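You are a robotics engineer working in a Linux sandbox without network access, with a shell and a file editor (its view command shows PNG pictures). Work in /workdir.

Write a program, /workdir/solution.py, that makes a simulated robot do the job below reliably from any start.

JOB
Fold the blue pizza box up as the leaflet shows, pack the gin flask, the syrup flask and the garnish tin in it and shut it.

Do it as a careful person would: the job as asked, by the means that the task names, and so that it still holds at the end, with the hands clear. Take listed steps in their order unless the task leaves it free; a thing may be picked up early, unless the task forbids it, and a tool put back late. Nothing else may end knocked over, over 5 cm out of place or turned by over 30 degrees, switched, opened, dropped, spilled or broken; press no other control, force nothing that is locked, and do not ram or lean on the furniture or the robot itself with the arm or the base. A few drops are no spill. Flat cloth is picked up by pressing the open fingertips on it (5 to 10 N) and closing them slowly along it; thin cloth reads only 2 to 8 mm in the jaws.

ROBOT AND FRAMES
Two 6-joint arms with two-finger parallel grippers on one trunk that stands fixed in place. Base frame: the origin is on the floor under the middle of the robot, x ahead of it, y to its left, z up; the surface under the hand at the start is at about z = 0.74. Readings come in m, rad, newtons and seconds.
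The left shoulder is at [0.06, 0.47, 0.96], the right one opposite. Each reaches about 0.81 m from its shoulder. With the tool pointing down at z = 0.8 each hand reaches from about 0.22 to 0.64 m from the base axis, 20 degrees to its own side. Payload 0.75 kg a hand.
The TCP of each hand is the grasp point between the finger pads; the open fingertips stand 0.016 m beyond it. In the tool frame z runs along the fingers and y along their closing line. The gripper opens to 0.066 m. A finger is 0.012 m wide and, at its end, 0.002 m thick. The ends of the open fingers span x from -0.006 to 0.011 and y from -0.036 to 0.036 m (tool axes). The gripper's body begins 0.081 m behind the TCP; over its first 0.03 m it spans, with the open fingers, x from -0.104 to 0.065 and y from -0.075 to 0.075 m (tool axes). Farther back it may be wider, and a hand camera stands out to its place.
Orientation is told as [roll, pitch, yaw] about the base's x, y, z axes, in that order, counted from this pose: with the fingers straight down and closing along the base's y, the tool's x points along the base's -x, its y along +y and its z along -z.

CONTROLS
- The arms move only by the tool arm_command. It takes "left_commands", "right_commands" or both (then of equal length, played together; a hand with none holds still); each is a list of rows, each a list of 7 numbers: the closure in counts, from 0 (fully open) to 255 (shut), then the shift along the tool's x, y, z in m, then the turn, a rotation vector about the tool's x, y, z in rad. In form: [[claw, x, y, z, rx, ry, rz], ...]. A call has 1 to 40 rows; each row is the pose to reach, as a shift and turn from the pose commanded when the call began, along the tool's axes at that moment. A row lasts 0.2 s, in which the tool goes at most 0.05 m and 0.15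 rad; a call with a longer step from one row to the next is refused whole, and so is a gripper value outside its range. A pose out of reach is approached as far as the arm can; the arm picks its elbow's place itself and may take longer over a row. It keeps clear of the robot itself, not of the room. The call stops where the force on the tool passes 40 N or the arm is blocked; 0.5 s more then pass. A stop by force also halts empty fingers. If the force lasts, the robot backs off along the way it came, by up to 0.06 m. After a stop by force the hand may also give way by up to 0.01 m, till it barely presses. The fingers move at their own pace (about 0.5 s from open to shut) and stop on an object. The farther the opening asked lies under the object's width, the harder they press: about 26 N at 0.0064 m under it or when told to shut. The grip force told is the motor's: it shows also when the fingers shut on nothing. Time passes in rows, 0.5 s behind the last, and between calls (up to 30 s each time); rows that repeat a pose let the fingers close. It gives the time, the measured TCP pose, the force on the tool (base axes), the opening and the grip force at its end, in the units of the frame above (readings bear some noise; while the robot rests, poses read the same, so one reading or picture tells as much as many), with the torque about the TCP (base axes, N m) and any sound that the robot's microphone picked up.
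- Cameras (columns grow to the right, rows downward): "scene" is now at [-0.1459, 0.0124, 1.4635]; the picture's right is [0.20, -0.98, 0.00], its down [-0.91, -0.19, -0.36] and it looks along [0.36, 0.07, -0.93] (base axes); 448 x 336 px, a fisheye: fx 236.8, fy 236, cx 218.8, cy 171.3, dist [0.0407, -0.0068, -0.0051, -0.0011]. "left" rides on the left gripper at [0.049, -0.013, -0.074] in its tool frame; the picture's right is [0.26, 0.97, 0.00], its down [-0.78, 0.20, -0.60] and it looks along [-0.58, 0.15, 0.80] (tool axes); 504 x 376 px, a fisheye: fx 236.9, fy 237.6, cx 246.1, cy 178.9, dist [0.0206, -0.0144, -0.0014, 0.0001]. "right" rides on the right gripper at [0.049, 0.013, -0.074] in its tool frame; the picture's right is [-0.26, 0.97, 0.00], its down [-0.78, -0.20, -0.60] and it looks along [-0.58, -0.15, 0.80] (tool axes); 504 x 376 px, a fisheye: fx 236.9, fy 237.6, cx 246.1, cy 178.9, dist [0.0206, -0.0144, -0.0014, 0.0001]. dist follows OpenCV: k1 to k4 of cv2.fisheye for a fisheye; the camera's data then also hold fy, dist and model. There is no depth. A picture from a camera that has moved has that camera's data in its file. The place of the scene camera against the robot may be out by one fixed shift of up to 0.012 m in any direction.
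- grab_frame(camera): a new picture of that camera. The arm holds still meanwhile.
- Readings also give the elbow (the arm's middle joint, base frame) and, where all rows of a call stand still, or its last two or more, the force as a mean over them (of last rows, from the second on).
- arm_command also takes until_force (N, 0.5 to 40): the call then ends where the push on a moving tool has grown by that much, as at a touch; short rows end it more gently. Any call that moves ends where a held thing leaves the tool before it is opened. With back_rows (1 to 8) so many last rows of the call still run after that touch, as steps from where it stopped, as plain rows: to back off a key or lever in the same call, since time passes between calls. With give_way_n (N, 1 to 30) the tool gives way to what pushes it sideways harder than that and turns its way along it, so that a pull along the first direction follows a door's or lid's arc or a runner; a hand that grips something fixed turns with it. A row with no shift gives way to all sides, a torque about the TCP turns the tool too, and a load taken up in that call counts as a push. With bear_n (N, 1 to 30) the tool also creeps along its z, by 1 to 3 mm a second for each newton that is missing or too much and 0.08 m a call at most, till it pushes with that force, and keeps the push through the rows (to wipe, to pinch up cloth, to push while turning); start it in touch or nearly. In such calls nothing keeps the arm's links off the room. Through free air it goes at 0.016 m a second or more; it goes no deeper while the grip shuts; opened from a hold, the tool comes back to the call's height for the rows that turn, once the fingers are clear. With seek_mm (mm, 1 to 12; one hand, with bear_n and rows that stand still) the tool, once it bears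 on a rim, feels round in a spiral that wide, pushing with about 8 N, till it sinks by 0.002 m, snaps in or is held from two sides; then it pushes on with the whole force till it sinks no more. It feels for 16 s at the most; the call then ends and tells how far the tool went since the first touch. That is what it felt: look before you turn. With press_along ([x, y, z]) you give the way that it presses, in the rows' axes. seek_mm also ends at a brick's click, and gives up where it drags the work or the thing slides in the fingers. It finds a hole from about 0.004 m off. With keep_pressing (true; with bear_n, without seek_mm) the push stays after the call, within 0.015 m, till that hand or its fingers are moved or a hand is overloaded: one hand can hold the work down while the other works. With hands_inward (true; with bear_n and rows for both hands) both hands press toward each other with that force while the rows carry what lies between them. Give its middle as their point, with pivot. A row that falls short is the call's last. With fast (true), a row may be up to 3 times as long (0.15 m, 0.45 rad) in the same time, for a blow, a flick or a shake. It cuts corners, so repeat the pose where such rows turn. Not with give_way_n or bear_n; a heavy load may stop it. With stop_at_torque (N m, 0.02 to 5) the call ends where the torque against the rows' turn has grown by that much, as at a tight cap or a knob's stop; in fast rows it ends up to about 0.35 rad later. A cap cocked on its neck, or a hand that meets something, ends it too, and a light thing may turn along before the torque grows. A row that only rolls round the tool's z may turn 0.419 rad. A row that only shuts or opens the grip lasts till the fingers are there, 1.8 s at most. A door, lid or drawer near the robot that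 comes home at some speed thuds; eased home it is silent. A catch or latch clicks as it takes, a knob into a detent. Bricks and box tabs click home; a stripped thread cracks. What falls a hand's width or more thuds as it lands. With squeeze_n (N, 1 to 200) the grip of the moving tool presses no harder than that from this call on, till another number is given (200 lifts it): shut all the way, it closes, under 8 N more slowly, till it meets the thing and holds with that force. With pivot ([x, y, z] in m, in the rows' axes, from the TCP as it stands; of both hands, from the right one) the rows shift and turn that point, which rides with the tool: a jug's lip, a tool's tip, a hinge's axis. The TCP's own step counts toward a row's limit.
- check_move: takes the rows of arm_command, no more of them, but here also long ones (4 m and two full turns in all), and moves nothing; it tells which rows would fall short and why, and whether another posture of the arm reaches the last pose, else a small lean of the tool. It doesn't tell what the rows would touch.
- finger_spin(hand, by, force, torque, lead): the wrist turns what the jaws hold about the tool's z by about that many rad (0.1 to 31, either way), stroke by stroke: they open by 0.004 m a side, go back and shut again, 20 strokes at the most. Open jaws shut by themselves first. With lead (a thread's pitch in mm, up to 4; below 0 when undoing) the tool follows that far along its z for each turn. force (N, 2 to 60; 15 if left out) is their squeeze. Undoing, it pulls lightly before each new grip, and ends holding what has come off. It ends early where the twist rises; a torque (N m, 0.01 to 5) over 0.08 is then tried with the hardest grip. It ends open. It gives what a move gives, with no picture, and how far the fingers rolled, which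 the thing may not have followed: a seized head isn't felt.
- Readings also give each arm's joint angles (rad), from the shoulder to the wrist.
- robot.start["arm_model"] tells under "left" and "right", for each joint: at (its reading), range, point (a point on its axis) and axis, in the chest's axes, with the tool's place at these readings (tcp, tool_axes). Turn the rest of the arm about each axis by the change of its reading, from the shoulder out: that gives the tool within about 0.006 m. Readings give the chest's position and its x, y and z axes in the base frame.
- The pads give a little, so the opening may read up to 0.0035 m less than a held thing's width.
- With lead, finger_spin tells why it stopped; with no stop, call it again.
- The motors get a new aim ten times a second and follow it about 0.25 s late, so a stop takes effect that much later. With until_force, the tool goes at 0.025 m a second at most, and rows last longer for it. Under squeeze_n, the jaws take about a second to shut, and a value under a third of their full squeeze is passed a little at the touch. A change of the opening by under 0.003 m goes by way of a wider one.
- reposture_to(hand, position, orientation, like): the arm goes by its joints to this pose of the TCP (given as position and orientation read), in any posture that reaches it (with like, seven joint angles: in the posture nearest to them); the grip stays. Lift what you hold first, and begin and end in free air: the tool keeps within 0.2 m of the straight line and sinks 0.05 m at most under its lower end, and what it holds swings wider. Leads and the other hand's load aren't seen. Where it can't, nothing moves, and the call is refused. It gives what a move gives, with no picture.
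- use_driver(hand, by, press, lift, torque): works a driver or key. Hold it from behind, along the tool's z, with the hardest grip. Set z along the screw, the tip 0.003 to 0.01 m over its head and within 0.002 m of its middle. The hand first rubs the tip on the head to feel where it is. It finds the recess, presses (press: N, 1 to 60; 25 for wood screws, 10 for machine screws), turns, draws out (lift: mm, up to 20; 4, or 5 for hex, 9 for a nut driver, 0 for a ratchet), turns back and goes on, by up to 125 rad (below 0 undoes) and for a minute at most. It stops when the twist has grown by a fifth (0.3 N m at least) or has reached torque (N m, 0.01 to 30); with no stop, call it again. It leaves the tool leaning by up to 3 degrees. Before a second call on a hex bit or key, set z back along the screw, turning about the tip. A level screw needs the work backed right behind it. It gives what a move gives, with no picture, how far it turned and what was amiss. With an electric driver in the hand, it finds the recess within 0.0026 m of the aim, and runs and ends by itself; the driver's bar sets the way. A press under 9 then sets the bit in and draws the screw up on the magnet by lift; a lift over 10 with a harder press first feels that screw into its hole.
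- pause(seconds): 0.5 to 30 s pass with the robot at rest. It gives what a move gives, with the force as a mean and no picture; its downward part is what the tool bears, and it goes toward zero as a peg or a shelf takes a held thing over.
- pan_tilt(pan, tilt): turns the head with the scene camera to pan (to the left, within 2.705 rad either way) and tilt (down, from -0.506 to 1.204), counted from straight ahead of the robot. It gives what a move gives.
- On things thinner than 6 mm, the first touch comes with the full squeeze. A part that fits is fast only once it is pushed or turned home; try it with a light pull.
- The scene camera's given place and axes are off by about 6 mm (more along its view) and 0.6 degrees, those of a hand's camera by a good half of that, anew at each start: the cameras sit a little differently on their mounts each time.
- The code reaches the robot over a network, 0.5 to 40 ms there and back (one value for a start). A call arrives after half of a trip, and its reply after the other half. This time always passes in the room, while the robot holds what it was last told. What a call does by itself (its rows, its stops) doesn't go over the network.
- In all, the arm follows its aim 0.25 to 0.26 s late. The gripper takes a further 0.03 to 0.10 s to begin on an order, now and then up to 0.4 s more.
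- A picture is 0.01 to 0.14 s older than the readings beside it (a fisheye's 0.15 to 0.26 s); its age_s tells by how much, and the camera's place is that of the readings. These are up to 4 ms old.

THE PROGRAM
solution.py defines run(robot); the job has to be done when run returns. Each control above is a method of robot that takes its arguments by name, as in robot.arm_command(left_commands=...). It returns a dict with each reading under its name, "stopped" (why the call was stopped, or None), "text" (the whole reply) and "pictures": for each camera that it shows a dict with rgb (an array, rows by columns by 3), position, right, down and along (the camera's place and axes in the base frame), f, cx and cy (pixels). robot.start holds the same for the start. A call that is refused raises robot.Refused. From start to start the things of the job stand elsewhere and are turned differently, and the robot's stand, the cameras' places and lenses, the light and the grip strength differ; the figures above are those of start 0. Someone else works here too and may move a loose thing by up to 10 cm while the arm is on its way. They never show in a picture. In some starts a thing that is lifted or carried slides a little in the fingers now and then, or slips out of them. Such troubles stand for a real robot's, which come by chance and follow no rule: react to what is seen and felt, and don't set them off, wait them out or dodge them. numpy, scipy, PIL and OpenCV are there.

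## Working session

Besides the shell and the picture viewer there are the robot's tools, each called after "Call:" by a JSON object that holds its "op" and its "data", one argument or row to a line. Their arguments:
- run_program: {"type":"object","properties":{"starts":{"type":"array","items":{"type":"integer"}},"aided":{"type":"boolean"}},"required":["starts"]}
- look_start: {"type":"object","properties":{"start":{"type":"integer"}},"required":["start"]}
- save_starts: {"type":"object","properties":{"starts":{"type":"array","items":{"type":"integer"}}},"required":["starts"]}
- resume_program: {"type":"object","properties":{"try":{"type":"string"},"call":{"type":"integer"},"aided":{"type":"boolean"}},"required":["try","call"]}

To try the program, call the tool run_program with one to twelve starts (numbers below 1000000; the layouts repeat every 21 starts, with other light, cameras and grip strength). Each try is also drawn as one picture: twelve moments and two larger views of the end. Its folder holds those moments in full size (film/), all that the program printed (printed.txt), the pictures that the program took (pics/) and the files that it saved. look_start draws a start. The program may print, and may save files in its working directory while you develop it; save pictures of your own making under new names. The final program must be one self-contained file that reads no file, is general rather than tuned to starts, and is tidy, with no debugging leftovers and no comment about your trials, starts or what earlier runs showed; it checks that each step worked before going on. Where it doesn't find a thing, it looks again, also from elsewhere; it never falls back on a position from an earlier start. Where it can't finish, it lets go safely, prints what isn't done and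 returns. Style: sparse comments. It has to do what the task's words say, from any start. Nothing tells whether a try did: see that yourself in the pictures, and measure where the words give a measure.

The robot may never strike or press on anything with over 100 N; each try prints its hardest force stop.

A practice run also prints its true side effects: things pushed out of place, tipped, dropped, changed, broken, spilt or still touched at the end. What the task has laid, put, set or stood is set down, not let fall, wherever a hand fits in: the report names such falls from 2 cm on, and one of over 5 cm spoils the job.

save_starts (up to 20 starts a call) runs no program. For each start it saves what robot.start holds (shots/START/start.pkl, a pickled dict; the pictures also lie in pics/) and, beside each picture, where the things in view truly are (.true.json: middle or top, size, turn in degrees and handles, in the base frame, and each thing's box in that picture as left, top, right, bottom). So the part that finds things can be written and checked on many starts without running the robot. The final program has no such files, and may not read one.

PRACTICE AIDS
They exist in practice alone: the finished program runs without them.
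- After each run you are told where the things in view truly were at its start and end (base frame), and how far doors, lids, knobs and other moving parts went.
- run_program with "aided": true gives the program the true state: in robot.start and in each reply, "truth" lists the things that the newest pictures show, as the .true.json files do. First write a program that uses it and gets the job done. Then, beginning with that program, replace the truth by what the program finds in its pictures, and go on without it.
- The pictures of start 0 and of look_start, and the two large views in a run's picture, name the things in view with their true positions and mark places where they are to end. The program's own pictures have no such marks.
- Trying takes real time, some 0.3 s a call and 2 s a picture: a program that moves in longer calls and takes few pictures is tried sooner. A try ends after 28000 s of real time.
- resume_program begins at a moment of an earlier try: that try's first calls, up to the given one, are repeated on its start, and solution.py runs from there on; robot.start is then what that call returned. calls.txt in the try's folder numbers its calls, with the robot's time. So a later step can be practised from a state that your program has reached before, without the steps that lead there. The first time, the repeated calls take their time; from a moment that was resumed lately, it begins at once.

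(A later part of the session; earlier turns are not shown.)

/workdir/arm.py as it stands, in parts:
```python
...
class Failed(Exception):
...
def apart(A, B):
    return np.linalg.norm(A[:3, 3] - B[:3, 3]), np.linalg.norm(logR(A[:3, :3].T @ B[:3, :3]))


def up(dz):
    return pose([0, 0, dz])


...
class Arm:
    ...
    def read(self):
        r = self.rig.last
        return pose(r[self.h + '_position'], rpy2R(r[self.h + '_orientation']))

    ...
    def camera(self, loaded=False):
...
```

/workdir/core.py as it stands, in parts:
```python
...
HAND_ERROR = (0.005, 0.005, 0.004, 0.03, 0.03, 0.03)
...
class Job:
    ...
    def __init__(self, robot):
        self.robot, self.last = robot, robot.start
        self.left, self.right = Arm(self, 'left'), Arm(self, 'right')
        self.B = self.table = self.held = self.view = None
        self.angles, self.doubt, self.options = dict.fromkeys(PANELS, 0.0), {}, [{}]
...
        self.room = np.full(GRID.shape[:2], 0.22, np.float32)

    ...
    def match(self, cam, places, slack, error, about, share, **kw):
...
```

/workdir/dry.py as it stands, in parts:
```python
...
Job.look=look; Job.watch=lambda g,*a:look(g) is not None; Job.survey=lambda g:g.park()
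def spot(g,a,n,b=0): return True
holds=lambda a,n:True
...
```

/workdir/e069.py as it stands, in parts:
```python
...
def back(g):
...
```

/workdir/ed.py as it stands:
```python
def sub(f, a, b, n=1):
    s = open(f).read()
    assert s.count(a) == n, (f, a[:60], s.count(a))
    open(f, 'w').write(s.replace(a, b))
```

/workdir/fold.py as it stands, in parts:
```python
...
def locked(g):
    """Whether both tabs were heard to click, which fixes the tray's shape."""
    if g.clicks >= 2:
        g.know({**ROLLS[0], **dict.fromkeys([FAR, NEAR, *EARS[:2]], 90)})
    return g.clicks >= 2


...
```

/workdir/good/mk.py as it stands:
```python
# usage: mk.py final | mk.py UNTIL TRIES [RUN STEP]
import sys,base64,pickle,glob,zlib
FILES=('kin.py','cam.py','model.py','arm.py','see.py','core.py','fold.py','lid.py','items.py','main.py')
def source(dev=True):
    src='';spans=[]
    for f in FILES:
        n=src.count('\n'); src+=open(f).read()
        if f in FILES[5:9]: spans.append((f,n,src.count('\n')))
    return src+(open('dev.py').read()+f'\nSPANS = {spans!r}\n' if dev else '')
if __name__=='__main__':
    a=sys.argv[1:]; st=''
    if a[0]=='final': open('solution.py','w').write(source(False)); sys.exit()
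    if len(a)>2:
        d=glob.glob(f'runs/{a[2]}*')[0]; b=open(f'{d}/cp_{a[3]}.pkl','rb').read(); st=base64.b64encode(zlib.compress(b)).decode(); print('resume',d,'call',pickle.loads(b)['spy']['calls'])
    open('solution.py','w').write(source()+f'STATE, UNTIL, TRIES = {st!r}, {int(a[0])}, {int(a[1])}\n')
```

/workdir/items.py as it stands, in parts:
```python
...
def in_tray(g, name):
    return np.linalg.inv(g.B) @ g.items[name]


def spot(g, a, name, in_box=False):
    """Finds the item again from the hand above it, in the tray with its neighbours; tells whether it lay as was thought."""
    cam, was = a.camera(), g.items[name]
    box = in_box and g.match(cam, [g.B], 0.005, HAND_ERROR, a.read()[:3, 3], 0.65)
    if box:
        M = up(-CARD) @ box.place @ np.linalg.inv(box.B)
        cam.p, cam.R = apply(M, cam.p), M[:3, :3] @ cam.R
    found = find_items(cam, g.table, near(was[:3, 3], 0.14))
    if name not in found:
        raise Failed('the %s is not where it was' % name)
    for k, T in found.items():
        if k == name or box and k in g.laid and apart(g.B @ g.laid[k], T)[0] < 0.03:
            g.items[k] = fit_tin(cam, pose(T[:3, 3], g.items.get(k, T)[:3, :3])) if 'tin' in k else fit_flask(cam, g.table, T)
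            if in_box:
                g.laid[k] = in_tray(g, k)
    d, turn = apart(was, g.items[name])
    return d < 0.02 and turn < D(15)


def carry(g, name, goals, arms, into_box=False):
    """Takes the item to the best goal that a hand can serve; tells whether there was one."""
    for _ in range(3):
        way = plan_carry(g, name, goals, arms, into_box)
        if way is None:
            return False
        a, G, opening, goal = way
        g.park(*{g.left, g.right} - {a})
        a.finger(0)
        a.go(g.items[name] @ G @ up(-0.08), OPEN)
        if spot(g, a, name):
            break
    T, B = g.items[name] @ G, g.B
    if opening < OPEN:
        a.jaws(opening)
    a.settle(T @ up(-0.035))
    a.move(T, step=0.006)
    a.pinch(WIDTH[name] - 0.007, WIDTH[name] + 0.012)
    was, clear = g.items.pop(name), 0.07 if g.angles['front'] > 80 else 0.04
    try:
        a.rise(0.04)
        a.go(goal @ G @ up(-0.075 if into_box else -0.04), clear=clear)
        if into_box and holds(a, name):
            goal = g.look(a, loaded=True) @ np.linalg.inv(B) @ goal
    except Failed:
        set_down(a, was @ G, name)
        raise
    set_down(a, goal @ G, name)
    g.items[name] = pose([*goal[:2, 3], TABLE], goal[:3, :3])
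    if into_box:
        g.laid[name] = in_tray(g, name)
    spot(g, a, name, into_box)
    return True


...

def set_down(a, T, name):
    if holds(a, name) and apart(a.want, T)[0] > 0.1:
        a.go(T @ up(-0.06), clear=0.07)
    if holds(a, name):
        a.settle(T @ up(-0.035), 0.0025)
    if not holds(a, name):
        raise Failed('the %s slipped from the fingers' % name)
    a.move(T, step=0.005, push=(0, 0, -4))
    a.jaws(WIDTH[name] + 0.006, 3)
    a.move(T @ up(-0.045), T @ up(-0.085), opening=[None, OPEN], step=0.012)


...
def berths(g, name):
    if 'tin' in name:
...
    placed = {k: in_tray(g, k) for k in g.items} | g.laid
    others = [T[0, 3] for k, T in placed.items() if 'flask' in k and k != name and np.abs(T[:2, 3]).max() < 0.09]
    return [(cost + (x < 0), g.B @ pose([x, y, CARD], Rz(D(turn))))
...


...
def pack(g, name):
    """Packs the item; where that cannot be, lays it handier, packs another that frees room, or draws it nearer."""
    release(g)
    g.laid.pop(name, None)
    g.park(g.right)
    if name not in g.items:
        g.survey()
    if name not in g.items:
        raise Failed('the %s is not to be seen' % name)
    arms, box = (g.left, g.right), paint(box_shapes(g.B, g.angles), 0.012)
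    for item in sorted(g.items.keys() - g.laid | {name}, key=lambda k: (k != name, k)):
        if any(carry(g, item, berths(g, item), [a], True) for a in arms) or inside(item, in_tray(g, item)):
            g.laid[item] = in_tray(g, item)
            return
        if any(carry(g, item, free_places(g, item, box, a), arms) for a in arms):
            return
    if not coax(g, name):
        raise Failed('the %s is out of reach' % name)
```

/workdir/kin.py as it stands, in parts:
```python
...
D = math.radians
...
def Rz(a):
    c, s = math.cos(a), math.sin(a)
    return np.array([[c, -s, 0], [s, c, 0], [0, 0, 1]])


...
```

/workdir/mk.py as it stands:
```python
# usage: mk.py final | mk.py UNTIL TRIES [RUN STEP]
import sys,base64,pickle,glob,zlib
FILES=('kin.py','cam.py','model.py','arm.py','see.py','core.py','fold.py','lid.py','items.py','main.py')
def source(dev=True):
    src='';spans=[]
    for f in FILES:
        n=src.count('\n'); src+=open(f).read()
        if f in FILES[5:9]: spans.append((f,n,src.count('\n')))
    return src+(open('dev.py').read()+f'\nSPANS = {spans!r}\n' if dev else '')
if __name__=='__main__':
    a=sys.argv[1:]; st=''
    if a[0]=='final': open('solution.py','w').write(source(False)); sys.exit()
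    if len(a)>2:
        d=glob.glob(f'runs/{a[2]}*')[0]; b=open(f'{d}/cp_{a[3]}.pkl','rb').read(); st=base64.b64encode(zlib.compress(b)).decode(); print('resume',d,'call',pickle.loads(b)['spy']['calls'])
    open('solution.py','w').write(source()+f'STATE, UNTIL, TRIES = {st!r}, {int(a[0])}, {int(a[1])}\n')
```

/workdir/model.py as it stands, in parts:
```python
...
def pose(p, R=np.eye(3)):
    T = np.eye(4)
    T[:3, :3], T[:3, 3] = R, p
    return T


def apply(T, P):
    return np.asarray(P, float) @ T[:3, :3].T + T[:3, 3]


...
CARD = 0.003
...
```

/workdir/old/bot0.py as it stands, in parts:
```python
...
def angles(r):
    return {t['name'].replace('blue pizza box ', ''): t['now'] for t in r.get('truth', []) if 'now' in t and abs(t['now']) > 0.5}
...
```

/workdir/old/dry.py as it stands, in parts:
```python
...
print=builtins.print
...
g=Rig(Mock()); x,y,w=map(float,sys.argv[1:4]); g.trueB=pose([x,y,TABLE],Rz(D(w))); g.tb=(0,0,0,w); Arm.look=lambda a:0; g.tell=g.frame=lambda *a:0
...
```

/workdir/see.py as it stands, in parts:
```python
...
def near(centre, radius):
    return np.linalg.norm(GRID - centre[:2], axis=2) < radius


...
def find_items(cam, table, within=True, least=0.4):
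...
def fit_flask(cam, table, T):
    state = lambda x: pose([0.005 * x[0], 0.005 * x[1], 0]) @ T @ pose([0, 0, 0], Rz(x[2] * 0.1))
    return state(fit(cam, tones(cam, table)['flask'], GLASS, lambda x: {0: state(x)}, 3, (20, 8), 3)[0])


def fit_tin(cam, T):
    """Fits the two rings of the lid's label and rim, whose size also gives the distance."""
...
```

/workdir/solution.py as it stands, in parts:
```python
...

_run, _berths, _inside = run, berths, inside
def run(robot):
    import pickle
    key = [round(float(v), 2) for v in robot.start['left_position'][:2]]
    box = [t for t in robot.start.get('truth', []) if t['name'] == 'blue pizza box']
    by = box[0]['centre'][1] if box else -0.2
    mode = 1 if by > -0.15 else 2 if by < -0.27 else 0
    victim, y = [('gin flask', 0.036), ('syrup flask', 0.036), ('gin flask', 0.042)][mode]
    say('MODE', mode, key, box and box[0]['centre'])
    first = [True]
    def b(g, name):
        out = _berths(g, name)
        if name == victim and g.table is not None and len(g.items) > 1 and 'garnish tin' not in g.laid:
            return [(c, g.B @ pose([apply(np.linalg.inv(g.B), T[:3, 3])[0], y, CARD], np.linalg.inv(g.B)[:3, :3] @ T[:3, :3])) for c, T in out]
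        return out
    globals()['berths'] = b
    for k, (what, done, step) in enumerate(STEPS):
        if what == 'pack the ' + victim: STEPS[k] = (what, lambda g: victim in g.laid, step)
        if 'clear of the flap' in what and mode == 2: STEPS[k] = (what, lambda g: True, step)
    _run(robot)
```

```bash
cd /workdir && python3 - <<'E'
from ed import sub
s=open('items.py').read()
a=s.index('def spot(g'); b=s.index('def carry(g')
s=s[:a]+'''def within(T):
    return np.abs(T[:2, 3]).max() < 0.09


def spot(g, a, name):
    """The item's pose as the hand above it sees it. In the tray it is measured against the walls, and its neighbours too."""
    cam = a.camera()
    box = locked(g) and within(in_tray(g, name)) and g.match(cam, [g.B], 0.005, HAND_ERROR, a.read()[:3, 3], 0.65)
    M = up(-CARD) @ box.place @ np.linalg.inv(box.B) if box else np.eye(4)
    cam.p, cam.R = apply(M, cam.p), M[:3, :3] @ cam.R
    found = find_items(cam, g.table, near(g.items[name][:3, 3], 0.14))
    if name not in found:
        raise Failed('the %s is not where it was' % name)
    for k, T in found.items():
        if k == name or box and k in g.laid and apart(g.B @ g.laid[k], T)[0] < 0.03:
            g.items[k] = fit_tin(cam, pose(T[:3, 3], g.items.get(k, T)[:3, :3])) if 'tin' in k else fit_flask(cam, g.table, T)
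            if k in g.laid:
                g.laid[k] = in_tray(g, k)
    return np.linalg.inv(M) @ g.items[name]


def alike(A, B):
    d, turn = apart(A, B)
    return d < 0.02 and turn < D(15)


'''+s[b:]
open('items.py','w').write(s)
sub('items.py','''        if spot(g, a, name):
            break
    T, B = g.items[name] @ G, g.B
''','''        thought, seen = g.items[name], spot(g, a, name)
        if alike(thought, g.items[name]):
            break
    T, B = seen @ G, g.B
''')
sub('items.py','''        if spot(g, a, name):
            break
    T = g.items[name] @ G
''','''        thought, seen = g.items[name], spot(g, a, name)
        if alike(thought, g.items[name]):
            break
    T = seen @ G
''')
sub('items.py',"    spot(g, a, name, into_box)\n","    spot(g, a, name)\n")
sub('items.py',"np.abs(T[:2, 3]).max() < 0.09]","within(T)]")
sub('items.py','''    was, clear = g.items.pop(name), 0.07 if g.angles['front'] > 80 else 0.04
''','''    del g.items[name]
''')
sub('items.py',"clear=clear)","clear=0.07 if g.angles['front'] > 80 else 0.04)")
sub('items.py',"set_down(a, was @ G, name)","set_down(a, T, name)")
sub('dry.py',"def spot(g,a,n,b=0): return True","def spot(g,a,n): return g.items[n]")
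E
grep -n "def locked" -A4 fold.py; grep -n "def rolled" -A4 fold.py; sed -n 36,100p items.py
```

```text
353:def locked(g):
354-    """Whether both tabs were heard to click, which fixes the tray's shape."""
355-    if g.clicks >= 2:
356-        g.know({**ROLLS[0], **dict.fromkeys([FAR, NEAR, *EARS[:2]], 90)})
357-    return g.clicks >= 2
360:def rolled(g):
361-    return locked(g) or g.angles['front'] > 80 and g.angles['top'] + g.angles['inner'] > 160
362-
363-
364-def seat_tabs(g):
def in_tray(g, name):
    return np.linalg.inv(g.B) @ g.items[name]


def within(T):
    return np.abs(T[:2, 3]).max() < 0.09


def spot(g, a, name):
    """The item's pose as the hand above it sees it. In the tray it is measured against the walls, and its neighbours too."""
    cam = a.camera()
    box = locked(g) and within(in_tray(g, name)) and g.match(cam, [g.B], 0.005, HAND_ERROR, a.read()[:3, 3], 0.65)
    M = up(-CARD) @ box.place @ np.linalg.inv(box.B) if box else np.eye(4)
    cam.p, cam.R = apply(M, cam.p), M[:3, :3] @ cam.R
    found = find_items(cam, g.table, near(g.items[name][:3, 3], 0.14))
    if name not in found:
        raise Failed('the %s is not where it was' % name)
    for k, T in found.items():
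        if k == name or box and k in g.laid and apart(g.B @ g.laid[k], T)[0] < 0.03:
            g.items[k] = fit_tin(cam, pose(T[:3, 3], g.items.get(k, T)[:3, :3])) if 'tin' in k else fit_flask(cam, g.table, T)
            if k in g.laid:
                g.laid[k] = in_tray(g, k)
    return np.linalg.inv(M) @ g.items[name]


def alike(A, B):
    d, turn = apart(A, B)
    return d < 0.02 and turn < D(15)


def carry(g, name, goals, arms, into_box=False):
    """Takes the item to the best goal that a hand can serve; tells whether there was one."""
    for _ in range(3):
        way = plan_carry(g, name, goals, arms, into_box)
        if way is None:
            return False
        a, G, opening, goal = way
        g.park(*{g.left, g.right} - {a})
        a.finger(0)
        a.go(g.items[name] @ G @ up(-0.08), OPEN)
        thought, seen = g.items[name], spot(g, a, name)
        if alike(thought, g.items[name]):
            break
    T, B = seen @ G, g.B
    if opening < OPEN:
        a.jaws(opening)
    a.settle(T @ up(-0.035))
    a.move(T, step=0.006)
    a.pinch(WIDTH[name] - 0.007, WIDTH[name] + 0.012)
    del g.items[name]
    try:
        a.rise(0.04)
        a.go(goal @ G @ up(-0.075 if into_box else -0.04), clear=0.07 if g.angles['front'] > 80 else 0.04)
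        if into_box and holds(a, name):
            goal = g.look(a, loaded=True) @ np.linalg.inv(B) @ goal
    except Failed:
        set_down(a, T, name)
        raise
    set_down(a, goal @ G, name)
    g.items[name] = pose([*goal[:2, 3], TABLE], goal[:3, :3])
    if into_box:
        g.laid[name] = in_tray(g, name)
    spot(g, a, name)
    return True
```

```bash
cd /workdir && python3 - <<'E'
from ed import sub
sub('items.py',"box = locked(g) and within(","box = g.angles['front'] > 80 and within(")
sub('items.py',"    T, B = seen @ G, g.B\n","    T = seen @ G\n")
sub('items.py','''tells whether there was one."""
    for _ in range(3):
        way = plan_carry''','''tells whether there was one."""
    B = g.B
    for _ in range(3):
        way = plan_carry''')
E
timeout 500 python3 dry.py 0 7 15 18 20 && cp runs/094_start2011/solution.py /tmp/s94.py 2>/dev/null; python3 mk.py 99 4 && python3 - <<'E'
s=open('/tmp/s94.py').read(); t=s[s.index('_run, _berths, _inside'):]
t=t.replace("('gin flask', 0.042)]","('gin flask', 0.041)]").replace("for c, T in out]","for c, T in out if c < 1.4]")
open('solution.py','a').write('\n'+t); print(t)
E
```

```text
0
   t 806 calls 316 cpu 3 {}
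7
   t 832 calls 327 cpu 4 {}
15
   t 885 calls 352 cpu 5 {}
18
   t 922 calls 370 cpu 5 {'park:49 far': 597}
20
   t 951 calls 377 cpu 6 {}
_run, _berths, _inside = run, berths, inside
def run(robot):
    import pickle
    key = [round(float(v), 2) for v in robot.start['left_position'][:2]]
    box = [t for t in robot.start.get('truth', []) if t['name'] == 'blue pizza box']
    by = box[0]['centre'][1] if box else -0.2
    mode = 1 if by > -0.15 else 2 if by < -0.27 else 0
    victim, y = [('gin flask', 0.036), ('syrup flask', 0.036), ('gin flask', 0.041)][mode]
    say('MODE', mode, key, box and box[0]['centre'])
    first = [True]
    def b(g, name):
        out = _berths(g, name)
        if name == victim and g.table is not None and len(g.items) > 1 and 'garnish tin' not in g.laid:
            return [(c, g.B @ pose([apply(np.linalg.inv(g.B), T[:3, 3])[0], y, CARD], np.linalg.inv(g.B)[:3, :3] @ T[:3, :3])) for c, T in out if c < 1.4]
        return out
    globals()['berths'] = b
    for k, (what, done, step) in enumerate(STEPS):
        if what == 'pack the ' + victim: STEPS[k] = (what, lambda g: victim in g.laid, step)
        if 'clear of the flap' in what and mode == 2: STEPS[k] = (what, lambda g: True, step)
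    _run(robot)
```

Call:
{"op": "run_program", "data": {
  "starts": [2011,2002,2006],
  "aided": true
}}

```text
start 2011: the program ran to its end; ended at 1075 s after 589 calls; force stops 1, the hardest at 40 N; side effects: none; picture: runs/095_start2011/film.png
truly, at the start (base frame, m): blue pizza box middle [0.457, -0.233, 0.741], turned -180.0 degrees; gin flask middle [0.314, -0.01, 0.751], turned -29.0 degrees; blue pizza box inside top [0.457, -0.234, 0.743], turned -180.0 degrees; syrup flask middle [0.356, 0.116, 0.751], turned 93.0 degrees; garnish tin middle [0.57, 0.121, 0.752], turned -143.0 degrees; blue pizza box right front ear middle [0.339, -0.111, 0.741], turned to -0.0 degrees (shut 90.0, open 0.0); blue pizza box right side middle [0.339, -0.233, 0.741], turned to 0.0 degrees (shut 90.0, open 0.0); blue pizza box front wall middle [0.456, -0.11, 0.741], turned to -0.0 degrees (shut 90.0, open 0.0); blue pizza box wall top middle [0.456, -0.081, 0.741], turned to -0.0 degrees (shut 90.0, open 0.0); blue pizza box inner wall middle [0.456, -0.053, 0.741], turned to 0.0 degrees (shut 90.0, open 0.0); blue pizza box right back ear middle [0.34, -0.355, 0.741], turned to 0.0 degrees (shut 90.0, open 0.0); blue pizza box back wall middle [0.457, -0.355, 0.741], turned to -0.0 degrees (shut 90.0, open 0.0); siphon spout middle [0.542, 0.38, 0.778], turned -90.0 degrees; blue pizza box left front ear middle [0.573, -0.11, 0.741], turned to -0.0 degrees (shut 90.0, open 0.0); blue pizza box left side middle [0.574, -0.232, 0.741], turned to 0.0 degrees (shut 90.0, open 0.0); riser tube middle [0.54, 0.48, 0.831], turned -90.0 degrees
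truly, at the end (base frame, m): blue pizza box middle [0.365, -0.032, 0.741], turned -178.0 degrees; blue pizza box inside top [0.365, -0.033, 0.743], turned -178.0 degrees; blue pizza box wall top middle [0.361, 0.062, 0.793], turned to 81.6 degrees (shut 90.0, open 0.0); blue pizza box front wall middle [0.361, 0.065, 0.767], turned to 89.5 degrees (shut 90.0, open 0.0); blue pizza box inner wall middle [0.361, 0.058, 0.768], turned to 97.5 degrees (shut 90.0, open 0.0); riser tube middle [0.54, 0.48, 0.831], turned -90.0 degrees; siphon spout middle [0.542, 0.38, 0.778], turned -90.0 degrees; blue pizza box back wall middle [0.368, -0.128, 0.767], turned to 90.5 degrees (shut 90.0, open 0.0)
truly, parts that move: blue pizza box right front ear turns from 90 (shut) to 0 (open) degrees: -0 at the start, -65.9 to 143.4 on the way, 89.6 at the end; blue pizza box right side turns from 90 (shut) to 0 (open) degrees: 0 at the start, 0 to 156.7 on the way, 89.8 at the end; blue pizza box front wall turns from 90 (shut) to 0 (open) degrees: -0 at the start, -3.7 to 90.5 on the way, 89.5 at the end; blue pizza box wall top turns from 90 (shut) to 0 (open) degrees: -0 at the start, -0.2 to 98 on the way, 81.6 at the end; blue pizza box inner wall turns from 90 (shut) to 0 (open) degrees: 0 at the start, 0 to 110 on the way, 97.5 at the end; blue pizza box right back ear turns from 90 (shut) to 0 (open) degrees: 0 at the start, -65.8 to 154.9 on the way, 92 at the end; blue pizza box back wall turns from 90 (shut) to 0 (open) degrees: -0 at the start, -2.6 to 90.6 on the way, 90.5 at the end; blue pizza box left front ear turns from 90 (shut) to 0 (open) degrees: -0 at the start, -74.3 to 138.6 on the way, 89.6 at the end

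start 2002: the program ran to its end; ended at 1087 s after 582 calls; force stops 0; side effects: none; picture: runs/095_start2002/film.png
truly, at the start (base frame, m): blue pizza box middle [0.445, -0.097, 0.741], turned -167.0 degrees; gin flask middle [0.304, 0.135, 0.751], turned 140.0 degrees; blue pizza box inside top [0.445, -0.099, 0.743], turned -167.0 degrees; syrup flask middle [0.336, 0.238, 0.751], turned 76.0 degrees; garnish tin middle [0.448, 0.203, 0.752], turned 19.0 degrees; blue pizza box right front ear middle [0.303, -0.005, 0.741], turned to -0.0 degrees (shut 90.0, open 0.0); blue pizza box right side middle [0.331, -0.124, 0.741], turned to 0.0 degrees (shut 90.0, open 0.0); blue pizza box front wall middle [0.417, 0.022, 0.741], turned to -0.0 degrees (shut 90.0, open 0.0); blue pizza box wall top middle [0.411, 0.05, 0.741], turned to -0.0 degrees (shut 90.0, open 0.0); blue pizza box inner wall middle [0.404, 0.077, 0.741], turned to 0.0 degrees (shut 90.0, open 0.0); blue pizza box right back ear middle [0.359, -0.243, 0.741], turned to 0.0 degrees (shut 90.0, open 0.0); siphon spout middle [0.492, 0.48, 0.778], turned -90.0 degrees; blue pizza box back wall middle [0.473, -0.217, 0.741], turned to -0.0 degrees (shut 90.0, open 0.0); blue pizza box left front ear middle [0.531, 0.048, 0.741], turned to -0.0 degrees (shut 90.0, open 0.0); blue pizza box left side middle [0.559, -0.071, 0.741], turned to 0.0 degrees (shut 90.0, open 0.0); riser tube middle [0.49, 0.58, 0.831], turned -90.0 degrees
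truly, at the end (base frame, m): blue pizza box middle [0.363, -0.034, 0.741], turned 180.0 degrees; blue pizza box inside top [0.363, -0.036, 0.743], turned 180.0 degrees; blue pizza box wall top middle [0.363, 0.06, 0.793], turned to 81.2 degrees (shut 90.0, open 0.0); blue pizza box front wall middle [0.363, 0.063, 0.767], turned to 89.5 degrees (shut 90.0, open 0.0); blue pizza box inner wall middle [0.363, 0.056, 0.768], turned to 97.9 degrees (shut 90.0, open 0.0); siphon spout middle [0.492, 0.48, 0.778], turned -90.0 degrees; blue pizza box back wall middle [0.362, -0.13, 0.767], turned to 90.4 degrees (shut 90.0, open 0.0)
truly, parts that move: blue pizza box right front ear turns from 90 (shut) to 0 (open) degrees: -0 at the start, -70 to 144 on the way, 89.6 at the end; blue pizza box right side turns from 90 (shut) to 0 (open) degrees: 0 at the start, 0 to 158.3 on the way, 90 at the end; blue pizza box front wall turns from 90 (shut) to 0 (open) degrees: -0 at the start, -4.9 to 90.5 on the way, 89.5 at the end; blue pizza box wall top turns from 90 (shut) to 0 (open) degrees: -0 at the start, -0.2 to 98.4 on the way, 81.2 at the end; blue pizza box inner wall turns from 90 (shut) to 0 (open) degrees: 0 at the start, 0 to 110 on the way, 97.9 at the end; blue pizza box right back ear turns from 90 (shut) to 0 (open) degrees: 0 at the start, -69.9 to 156.1 on the way, 91.6 at the end; blue pizza box back wall turns from 90 (shut) to 0 (open) degrees: -0 at the start, -2.8 to 90.6 on the way, 90.4 at the end; blue pizza box left front ear turns from 90 (shut) to 0 (open) degrees: -0 at the start, -70.7 to 142.5 on the way, 89.6 at the end

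start 2006: the program ran to its end; ended at 1066 s after 561 calls; force stops 0; side effects: none; picture: runs/095_start2006/film.png
truly, at the start (base frame, m): blue pizza box middle [0.444, -0.298, 0.741], turned 177.0 degrees; gin flask middle [0.377, 0.082, 0.751], turned 84.0 degrees; blue pizza box inside top [0.444, -0.3, 0.743], turned 177.0 degrees; syrup flask middle [0.424, -0.012, 0.751], turned -96.0 degrees; garnish tin middle [0.594, 0.079, 0.752], turned 70.0 degrees; blue pizza box right side middle [0.327, -0.292, 0.741], turned to 0.0 degrees (shut 90.0, open 0.0); blue pizza box right front ear middle [0.333, -0.17, 0.741], turned to -0.0 degrees (shut 90.0, open 0.0); blue pizza box right back ear middle [0.321, -0.414, 0.741], turned to 0.0 degrees (shut 90.0, open 0.0); blue pizza box front wall middle [0.45, -0.176, 0.741], turned to -0.0 degrees (shut 90.0, open 0.0); blue pizza box back wall middle [0.438, -0.42, 0.741], turned to -0.0 degrees (shut 90.0, open 0.0); blue pizza box wall top middle [0.452, -0.147, 0.741], turned to -0.0 degrees (shut 90.0, open 0.0); blue pizza box inner wall middle [0.453, -0.119, 0.741], turned to 0.0 degrees (shut 90.0, open 0.0); blue pizza box left side middle [0.561, -0.304, 0.741], turned to 0.0 degrees (shut 90.0, open 0.0); blue pizza box left front ear middle [0.567, -0.182, 0.741], turned to -0.0 degrees (shut 90.0, open 0.0); blue pizza box left back ear middle [0.555, -0.426, 0.741], turned to 0.0 degrees (shut 90.0, open 0.0); blue pizza box right lid wing middle [0.325, -0.535, 0.741], turned to 0.0 degrees (shut 90.0, open 0.0)
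truly, at the end (base frame, m): blue pizza box middle [0.36, -0.039, 0.741], turned 178.0 degrees; blue pizza box inside top [0.36, -0.041, 0.743], turned 178.0 degrees; blue pizza box wall top middle [0.364, 0.054, 0.793], turned to 82.3 degrees (shut 90.0, open 0.0); blue pizza box front wall middle [0.364, 0.057, 0.767], turned to 89.5 degrees (shut 90.0, open 0.0); blue pizza box inner wall middle [0.364, 0.05, 0.768], turned to 96.9 degrees (shut 90.0, open 0.0); blue pizza box back wall middle [0.356, -0.136, 0.767], turned to 90.5 degrees (shut 90.0, open 0.0)
truly, parts that move: blue pizza box right side turns from 90 (shut) to 0 (open) degrees: 0 at the start, -0.1 to 156.7 on the way, 89.9 at the end; blue pizza box right front ear turns from 90 (shut) to 0 (open) degrees: -0 at the start, -65.4 to 145.1 on the way, 89.6 at the end; blue pizza box right back ear turns from 90 (shut) to 0 (open) degrees: 0 at the start, -65.3 to 155.1 on the way, 92.2 at the end; blue pizza box front wall turns from 90 (shut) to 0 (open) degrees: -0 at the start, -3.4 to 90.5 on the way, 89.5 at the end; blue pizza box back wall turns from 90 (shut) to 0 (open) degrees: -0 at the start, -2.7 to 90.6 on the way, 90.5 at the end; blue pizza box wall top turns from 90 (shut) to 0 (open) degrees: -0 at the start, -0.2 to 98.3 on the way, 82.3 at the end; blue pizza box inner wall turns from 90 (shut) to 0 (open) degrees: 0 at the start, 0 to 109.7 on the way, 96.9 at the end; blue pizza box left side turns from 90 (shut) to 0 (open) degrees: 0 at the start, 0 to 159.8 on the way, 90.6 at the end
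```

```bash
cd /workdir && for s in 2011 2002 2006; do echo == $s; sed -n '/-- 13 /,/-- 14/p' runs/095_start$s/out.txt | grep -E "see |FAILED" | cut -c1-150; sed -n '/-- 14 /,$p' runs/095_start$s/out.txt | grep -E "(set_down:11[0-9]|set_down:10[89]|tuck|hold|shut).*(gin=|syr=|gar=|box=|lid=)|^--|FAILED|CRASH|GAVE|END|see .*shut|Error|File|!" | cut -c1-190; done
```

```text
== 2011
   see #451 look:89<flatten_flap:120 113/118 odd4 local[-18 0 -1] world[-6 0] -1 
   see #460 look:89<flatten_flap:134 188/190 odd4 local[-4 -2 -1] world[-3 -1] -0 flap:94(94)
-- 14 pack the gin flask: call 460 t 868
#475 set_down:111<carry:95 l[29 47 49] o39 f33.0 gin=388,8,180,10,48
#476 set_down:114<carry:95 l[31 38 18] o39 f31.8 box=360,-32,1,0 gin=390,0,180,8,18
#477 set_down:115<carry:95 l[29 39 10] o46 f0.0 gin=390,0,-180,0,14
#478 set_down:116<carry:95 l[29 59 93] o66 f0.1 gin=387,2,-177,0,14
-- 15 pack the syrup flask: call 480 t 895
#494 set_down:111<carry:95 l[-38 27 41] o39 f33.2 syr=324,-15,180,3,42
#495 set_down:111<carry:95 l[-37 26 40] o39 f33.4 syr=325,-16,-179,3,41
#496 set_down:111<carry:95 l[-36 26 45] o39 f33.1 syr=326,-16,-180,3,46
#497 set_down:114<carry:95 l[-37 28 14] o39 f32.7 syr=324,-14,-180,3,16
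#498 set_down:115<carry:95 l[-38 28 10] o46 f0.1 syr=325,-14,-180,0,14
-- 16 pack the garnish tin: call 501 t 922
#515 set_down:111<carry:95 l[-3 -51 51] o46 f32.4 gar=354,-76,-172,3,49
#516 set_down:111<carry:95 l[-5 -50 45] o46 f32.9 gar=352,-75,-172,3,43
#517 set_down:114<carry:95 l[2 -62 18] o46 f33.6 gar=359,-88,-172,4,16
#518 set_down:115<carry:95 l[1 -60 9] o54 f0.1 gar=359,-88,-172,0,15
-- 17 keep the items clear of the flap: call 521 t 947
#533 set_down:111<carry:95 l[27 30 45] o39 f32.8 gin=387,0,-179,1,44
#534 set_down:111<carry:95 l[31 28 49] o39 f33.3 gin=391,-2,-179,1,47
#535 set_down:114<carry:95 l[30 20 16] o39 f32.9 gin=391,-9,-179,1,14
-- 18 tuck the wings in: call 539 t 968
#547 tuck_wings:173 l[37 104 48] o66 f0.1 syr=325,-17,-180,0,14
#548 tuck_wings:174 l[37 103 48] o66 f0.1 gin=390,-12,-179,0,14
#549 tuck_wings:177 r[64 -343 90] o66 f0.0 box=360,-35,1,0 gar=358,-91,-172,0,15
#551 tuck_wings:180 r[64 -23 144] o66 f0.0 back=91 lid=36
#561 tuck_wings:193 l[-70 -36 136] o66 f0.1 lid=39
#563 tuck_wings:201 l[-23 -40 136] o66 f0.6 r[15 -23 142] o66 f0.0 F[25 11 -7] w-=109 w+=107 box=364,-32,1,0 gin=393,-9,-178,0,14 syr=328,-16,-179,0,14 gar=363,-89,-171,0,15
#564 tuck_wings:202 l[-20 -21 116] o66 f0.0 r[13 -3 121] o66 f0.0 w-=113 lid=52 w+=113
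-- 19 shut the lid: call 570 t 1031
#571 shut:233 r[47 9 95] o66 f0.1 lid=65
   see #578 look:89<shut:237 167/167 odd9 local[11 -1 7] world[5 -2] 0 back:92(91) lid:64(66)
#579 shut:238 l[16 80 98] o66 f0.1 lid=67 flap=110
#580 shut:241 l[15 86 70] o66 f0.0 r[46 16 68] o66 f0.1 lid=80 flap=119
#581 shut:242 l[9 154 114] o66 f0.1 lid=82 flap=95
#582 shut:243 r[47 21 46] o66 f0.3 lid=92
   see #586 look:89<shut:246 156/156 odd6 local[9 4 8] world[7 2] 0 back:90(90) lid:91(92)
-- DONE t 1075
END e-+=90 s-=90 front=90 top=82 inner=98 e--=92 back=90 e++=90 s+=90 w-=88 lid=92 flap=94 e+-=92 w+=88
== 2002
   see #423 look:89<flatten_flap:120 157/157 odd12 local[-7 -4 7] world[0 -2] -1 
   see #432 look:89<flatten_flap:134 173/174 odd3 local[0 -3 1] world[-1 -3] 0 flap:98(94)
-- 14 pack the gin flask: call 432 t 848
#450 set_down:111<carry:95 l[32 24 35] o40 f24.4 gin=394,3,177,5,40
#452 set_down:111<carry:95 l[36 24 40] o40 f24.8 gin=398,3,177,5,44
#453 set_down:114<carry:95 l[40 17 10] o40 f24.6 gin=402,-4,179,2,15
-- 15 pack the syrup flask: call 457 t 880
#469 set_down:111<carry:95 l[-26 34 48] o40 f25.0 syr=338,-3,-179,7,50
#470 set_down:111<carry:95 l[-28 35 44] o40 f24.6 syr=336,-3,-178,8,47
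#471 set_down:114<carry:95 l[-26 36 12] o40 f24.9 syr=338,-2,-179,6,16
#472 set_down:115<carry:95 l[-27 38 5] o46 f0.0 syr=337,-2,-179,0,14
-- 16 pack the garnish tin: call 475 t 907
#487 set_down:111<carry:95 l[-5 -60 43] o46 f25.1 gar=360,-74,-17,4,42
#488 set_down:111<carry:95 l[-7 -63 44] o46 f24.9 gar=358,-77,-17,4,43
#489 set_down:114<carry:95 l[-2 -76 15] o46 f24.8 F[-13 24 10] gar=363,-89,-18,1,15
-- 17 keep the items clear of the flap: call 493 t 932
#503 set_down:111<carry:95 l[28 144 46] o41 f25.1 gin=393,124,-144,4,43
#504 set_down:111<carry:95 l[29 137 50] o41 f25.2 gin=393,116,-144,4,47
#505 set_down:111<carry:95 l[23 141 47] o41 f25.0 gin=388,120,-144,5,44
#506 set_down:111<carry:95 l[29 142 50] o41 f24.7 gin=393,121,-144,4,47
#507 set_down:114<carry:95 l[34 147 15] o41 f24.9 gin=399,127,-144,3,13
#508 set_down:115<carry:95 l[35 148 12] o46 f0.0 gin=399,127,-144,0,11
#525 set_down:111<carry:95 l[39 23 44] o40 f25.1 gin=403,8,-176,4,43
#526 set_down:111<carry:95 l[34 22 38] o40 f24.9 gin=399,7,-177,4,38
#527 set_down:114<carry:95 l[39 12 14] o40 f24.0 F[-13 19 16] gin=404,-3,-178,1,14
#529 set_down:116<carry:95 l[32 29 88] o66 f0.0 gin=401,-1,-178,0,14
-- 18 tuck the wings in: call 531 t 979
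#541 tuck_wings:177 r[25 -351 100] o66 f0.0 box=362,-30,1,0 gin=402,-4,-178,0,14 gar=367,-87,-16,0,15
#543 tuck_wings:180 r[44 -32 146] o66 f0.0 back=91 lid=35 syr=340,0,-177,0,14
#554 tuck_wings:193 l[-65 -53 144] o66 f0.1 lid=38
#555 tuck_wings:200 l[-51 -57 144] o66 f0.1 r[35 -34 143] o66 f0.0 w-=68 lid=36 w+=65
#556 tuck_wings:201 l[-30 -63 147] o66 f0.3 F[-26 25 0] r[16 -38 146] o66 f0.2 F[33 7 -6] back=88 w-=118 w+=116 gin=399,-2,-178,0,15 syr=336,2,-177,0,14
#557 tuck_wings:202 l[-28 -35 120] o66 f0.0 r[17 -11 117] o66 f0.3 back=83 w-=124 lid=64 e+-=90 gin=402,-4,-177,0,14 syr=339,-1,-177,0,14
#558 tuck_wings:203 l[-47 -30 122] o66 f0.0 r[29 -5 119] o66 f0.0 w-=88 lid=56 w+=87 box=368,-31,2,0 gin=406,-3,-177,0,14 syr=343,-1,-176,0,14 gar=374,-88,-15,0,15
-- 19 shut the lid: call 563 t 1043
#564 shut:233 r[31 10 90] o66 f0.0 lid=73
   see #571 look:89<shut:237 NO MATCH
   see #571 look:89<shut:237 NO MATCH
#572 shut:238 l[-7 77 91] o66 f0.1 lid=75
#573 shut:241 l[-8 81 66] o66 f0.2 r[34 21 64] o66 f0.0 lid=87
#575 shut:243 r[36 25 53] o66 f0.2 lid=92
#577 shut:245 r[38 26 126] o66 f0.1 box=363,-34,0,0 gin=403,-7,-179,0,14 syr=340,-2,-179,0,14 gar=367,-92,-18,0,15
   see #579 look:89<shut:246 117/116 odd31 local[-12 -10 -16] world[-15 -7] -2 back:90(90) lid:90(92) w+:94(88)
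-- DONE t 1087
END e-+=90 s-=90 front=90 top=81 inner=98 e--=92 back=90 e++=90 s+=90 w-=88 lid=92 flap=94 e+-=90 w+=88
== 2006
   see #428 look:89<flatten_flap:120 147/147 odd4 local[-9 -4 2] world[-3 -1] -1 
   see #438 look:89<flatten_flap:134 182/180 odd2 local[3 -5 0] world[-2 -4] 1 flap:95(94)
-- 14 pack the gin flask: call 438 t 859
#453 set_down:111<carry:95 l[31 63 51] o39 f32.7 gin=391,17,-179,23,50
#454 set_down:111<carry:95 l[34 58 47] o39 f33.0 gin=394,13,-179,27,45
#455 set_down:111<carry:95 l[33 56 39] o39 f33.1 back=33 box=361,-26,2,0 gin=391,21,-179,35,37
#457 set_down:114<carry:95 l[36 48 11] o39 f32.5 gin=394,11,-179,1,14
#459 set_down:116<carry:95 l[33 67 85] o66 f0.1 gin=390,12,-177,0,14
-- 15 pack the syrup flask: call 461 t 892
#475 set_down:111<carry:95 l[-28 36 44] o39 f32.8 syr=329,-10,-178,3,45
#478 set_down:111<carry:95 l[-29 35 46] o39 f32.5 syr=329,-11,-178,2,48
#479 set_down:114<carry:95 l[-30 36 13] o39 f33.3 syr=328,-10,-178,2,15
-- 16 pack the garnish tin: call 483 t 920
#497 set_down:111<carry:95 l[-3 -42 41] o46 f33.9 gar=354,-69,44,2,48
#498 set_down:111<carry:95 l[-1 -43 36] o46 f32.7 gar=356,-71,45,2,43
#499 set_down:114<carry:95 l[10 -59 9] o46 f32.9 gar=367,-86,45,1,15
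-- 17 keep the items clear of the flap: call 503 t 946
-- 18 tuck the wings in: call 503 t 946
#509 hold:15<tuck_wings:167 l[3 99 22] o8 f32.7 box=357,-39,-2,0 gin=388,-4,179,0,14 syr=324,-21,178,0,14 gar=358,-99,41,0,15
#518 tuck_wings:173 l[26 99 43] o66 f0.0 box=357,-43,-2,0 gin=388,-7,179,0,14 syr=325,-25,178,0,14
#522 tuck_wings:180 r[64 -26 144] o66 f0.1 back=91 lid=36
#525 tuck_wings:185 l[-61 13 221] o66 f0.1 lid=38
#533 tuck_wings:193 l[-61 -23 134] o66 f0.1 lid=41
#534 tuck_wings:200 l[-41 -20 132] o66 f0.2 r[48 -25 140] o66 f0.1 lid=43
#535 tuck_wings:201 l[-16 -23 133] o66 f0.4 r[18 -28 142] o66 f0.3 F[26 10 -6] s+=92 w-=108 lid=41 w+=112 box=360,-40,-3,0 gin=392,-5,178,0,14 syr=328,-22,177,0,14
#536 tuck_wings:202 l[-15 -6 118] o66 f0.5 r[17 -11 125] o66 f0.4 w-=110 lid=53
#542 look:87<tuck_wings:207 gar=361,-100,40,0,15
-- 19 shut the lid: call 542 t 1023
#543 shut:233 r[49 4 99] o66 f0.1 lid=65
   see #550 look:89<shut:237 156/155 odd12 local[1 -5 8] world[5 -1] 2 back:92(91) lid:64(66)
#552 shut:241 l[2 81 75] o66 f0.1 r[49 12 76] o66 f0.1 w-=88 lid=78 flap=112
#553 shut:242 l[2 150 116] o66 f0.0 lid=80 w+=88 flap=96
#554 shut:243 r[48 13 50] o66 f0.5 lid=92 flap=90
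   see #558 look:89<shut:246 148/149 odd7 local[4 -3 7] world[5 -2] 0 back:90(90) lid:91(92) flap:99(90)
-- DONE t 1066
END s-=90 e-+=90 e--=92 front=90 back=90 top=82 inner=97 s+=91 e++=90 e+-=92 w-=88 lid=92 w+=88 flap=90
```

```bash
cd /workdir && python3 - <<'E'
from ed import sub
sub('core.py',"        self.items, self.laid, self.shift, self.clicks = {}, {}, np.zeros(3), 0\n","        self.items, self.laid, self.setback, self.shift, self.clicks = {}, {}, 0.0, np.zeros(3), 0\n")
sub('items.py',"pose([x, y, CARD], Rz(D(turn))))\n            for x","pose([x, y - g.setback, CARD], Rz(D(turn))))\n            for x")
sub('items.py',"    g.laid.pop(name, None)\n","""    # After a flask has come down too near the front wall, the hand aims farther back.
    if g.laid.pop(name, np.eye(4))[1, 3] > 0.028:
        g.setback = min(0.012, g.setback + 0.005)
""")
E
sed -n '/^def berths/,$p' items.py; cat > solution.py <<'E'
def run(robot):
    for t in robot.start.get('truth', []):
        if 'flask' in t['name'] or 'tin' in t['name'] or t['name'] == 'blue pizza box':
            print(t['name'], t['centre'], t['yaw'], t['tilt'])
    r = robot.grab_frame(camera='left')
    for t in r.get('truth', []):
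        print(t['name'], t['centre'], t.get('yaw'), t.get('now'))
E
sed -n '518,522p' runs/093_start2011/calls.txt
```

```text
def berths(g, name):
    if 'tin' in name:
        return [(0, g.B @ pose([0, -0.057, CARD], Rz(D(turn)))) for turn in range(0, 360, 15)]
    placed = {k: in_tray(g, k) for k in g.items} | g.laid
    others = [T[0, 3] for k, T in placed.items() if 'flask' in k and k != name and within(T)]
    return [(cost + (x < 0), g.B @ pose([x, y - g.setback, CARD], Rz(D(turn))))
            for x in (0.032, -0.032) if all(x * other < 0 for other in others) for cost, y, turn in ((0, 0.016, 180), (1.5, 0.02, 0))]


def inside(name, T):
    """Whether the item, at T in the tray, leaves room for the wings and the flap."""
    x, y, _ = footprint(ITEMS[name], T).T
    return np.abs(x).max() < 0.08 and -0.093 < y.min() and y.max() < 0.076


def packed(g, name):
    return name in g.laid and name in g.items and inside(name, in_tray(g, name))


def astray(g):
    return [name for name in ITEMS if name not in g.laid or not inside(name, g.laid[name])]


def pack(g, name):
    """Packs the item; where that cannot be, lays it handier, packs another that frees room, or draws it nearer."""
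    release(g)
    # After a flask has come down too near the front wall, the hand aims farther back.
    if g.laid.pop(name, np.eye(4))[1, 3] > 0.028:
        g.setback = min(0.012, g.setback + 0.005)
    g.park(g.right)
    if name not in g.items:
        g.survey()
    if name not in g.items:
        raise Failed('the %s is not to be seen' % name)
    arms, box = (g.left, g.right), paint(box_shapes(g.B, g.angles), 0.012)
    for item in sorted(g.items.keys() - g.laid | {name}, key=lambda k: (k != name, k)):
        if any(carry(g, item, berths(g, item), [a], True) for a in arms) or inside(item, in_tray(g, item)):
            g.laid[item] = in_tray(g, item)
            return
        if any(carry(g, item, free_places(g, item, box, a), arms) for a in arms):
            return
    if not coax(g, name):
        raise Failed('the %s is out of reach' % name)
518 982.6 s arm_command
519 983.6 s pause
520 983.6 s grab_frame
521 985.1 s arm_command
522 985.9 s arm_command
```

Call:
{"op": "resume_program", "data": {
  "try": "093_start2011",
  "call": 534,
  "aided": true
}}

```text
start 2011: the program crashed; ended at 1007 s after 1 calls; force stops 3, the hardest at 40 N; side effects: none; picture: runs/096_start2011/film.png
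truly, at the start (base frame, m): blue pizza box middle [0.457, -0.233, 0.741], turned -180.0 degrees; gin flask middle [0.314, -0.01, 0.751], turned -29.0 degrees; blue pizza box inside top [0.457, -0.234, 0.743], turned -180.0 degrees; syrup flask middle [0.356, 0.116, 0.751], turned 93.0 degrees; garnish tin middle [0.57, 0.121, 0.752], turned -143.0 degrees; blue pizza box right front ear middle [0.339, -0.111, 0.741], turned to -0.0 degrees (shut 90.0, open 0.0); blue pizza box right side middle [0.339, -0.233, 0.741], turned to 0.0 degrees (shut 90.0, open 0.0); blue pizza box front wall middle [0.456, -0.11, 0.741], turned to -0.0 degrees (shut 90.0, open 0.0); blue pizza box wall top middle [0.456, -0.081, 0.741], turned to -0.0 degrees (shut 90.0, open 0.0); blue pizza box inner wall middle [0.456, -0.053, 0.741], turned to 0.0 degrees (shut 90.0, open 0.0); blue pizza box right back ear middle [0.34, -0.355, 0.741], turned to 0.0 degrees (shut 90.0, open 0.0); blue pizza box back wall middle [0.457, -0.355, 0.741], turned to -0.0 degrees (shut 90.0, open 0.0); siphon spout middle [0.542, 0.38, 0.778], turned -90.0 degrees; blue pizza box left front ear middle [0.573, -0.11, 0.741], turned to -0.0 degrees (shut 90.0, open 0.0); blue pizza box left side middle [0.574, -0.232, 0.741], turned to 0.0 degrees (shut 90.0, open 0.0); riser tube middle [0.54, 0.48, 0.831], turned -90.0 degrees
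truly, at the end (base frame, m): blue pizza box middle [0.365, -0.037, 0.741], turned -180.0 degrees; gin flask middle [0.395, 0.004, 0.754], turned -180.0 degrees; blue pizza box inside top [0.365, -0.038, 0.743], turned -180.0 degrees; syrup flask middle [0.329, -0.004, 0.754], turned 180.0 degrees; garnish tin middle [0.364, -0.085, 0.755], turned -173.0 degrees; blue pizza box left lid wing middle [0.453, -0.045, 0.834], turned to 87.8 degrees (shut 90.0, open 0.0); blue pizza box lid middle [0.365, -0.06, 0.848], turned to 52.3 degrees (shut 90.0, open 0.0); blue pizza box left side middle [0.457, -0.037, 0.767], turned to 89.9 degrees (shut 90.0, open 0.0); blue pizza box lid flap middle [0.365, 0.025, 0.886], turned to 92.1 degrees (shut 90.0, open 0.0); blue pizza box wall top middle [0.365, 0.057, 0.793], turned to 82.7 degrees (shut 90.0, open 0.0); blue pizza box left back ear middle [0.428, -0.129, 0.767], turned to 92.1 degrees (shut 90.0, open 0.0); blue pizza box front wall middle [0.365, 0.06, 0.767], turned to 89.5 degrees (shut 90.0, open 0.0); blue pizza box inner wall middle [0.365, 0.053, 0.768], turned to 96.4 degrees (shut 90.0, open 0.0); blue pizza box back wall middle [0.365, -0.133, 0.767], turned to 90.4 degrees (shut 90.0, open 0.0); blue pizza box right lid wing middle [0.277, -0.045, 0.834], turned to 87.6 degrees (shut 90.0, open 0.0); blue pizza box right back ear middle [0.302, -0.129, 0.767], turned to 92.1 degrees (shut 90.0, open 0.0)
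truly, parts that move: blue pizza box right front ear turns from 90 (shut) to 0 (open) degrees: -0 at the start, -60.5 to 143.9 on the way, 89.6 at the end; blue pizza box right side turns from 90 (shut) to 0 (open) degrees: 0 at the start, 0 to 155.4 on the way, 89.7 at the end; blue pizza box front wall turns from 90 (shut) to 0 (open) degrees: -0 at the start, -5.4 to 90.9 on the way, 89.5 at the end; blue pizza box wall top turns from 90 (shut) to 0 (open) degrees: -0 at the start, -0.3 to 97.7 on the way, 82.7 at the end; blue pizza box inner wall turns from 90 (shut) to 0 (open) degrees: 0 at the start, 0 to 109.8 on the way, 96.4 at the end; blue pizza box right back ear turns from 90 (shut) to 0 (open) degrees: 0 at the start, -60.5 to 155.1 on the way, 92.1 at the end; blue pizza box back wall turns from 90 (shut) to 0 (open) degrees: -0 at the start, -2.6 to 90.6 on the way, 90.4 at the end; blue pizza box left front ear turns from 90 (shut) to 0 (open) degrees: -0 at the start, -75.6 to 143.2 on the way, 89.6 at the end
blue pizza box [0.365, -0.037, 0.741] -180.0 0
gin flask [0.395, 0.004, 0.754] -180.0 0
syrup flask [0.329, -0.004, 0.754] 180.0 0
garnish tin [0.364, -0.085, 0.755] -173.0 0
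blue pizza box [0.365, -0.037, 0.741] -180.0 None
gin flask [0.395, 0.004, 0.754] -180.0 None
Traceback (most recent call last):
  File "solution.py", line 7, in run
    print(t['name'], t['centre'], t.get('yaw'), t.get('now'))
                     ~^^^^^^^^^^
KeyError: 'centre'
```

```bash
cd /workdir && timeout 400 python3 dry.py 0 9 14 18 && python3 mk.py final && python3 -m pyflakes solution.py 2>/dev/null; python3 -c "import ast;ast.parse(open('solution.py').read())" && cp solution.py good/final_097.py && diff good/final_093.py solution.py | grep -c '^[<>]'; grep -n "open(\|truth\|pickle" solution.py; wc -l solution.py
```

```text
0
   t 806 calls 316 cpu 4 {}
9
   t 840 calls 337 cpu 8 {}
14
   t 843 calls 337 cpu 9 {}
18
   t 922 calls 370 cpu 10 {'park:49 far': 597}
96
1983 solution.py
```

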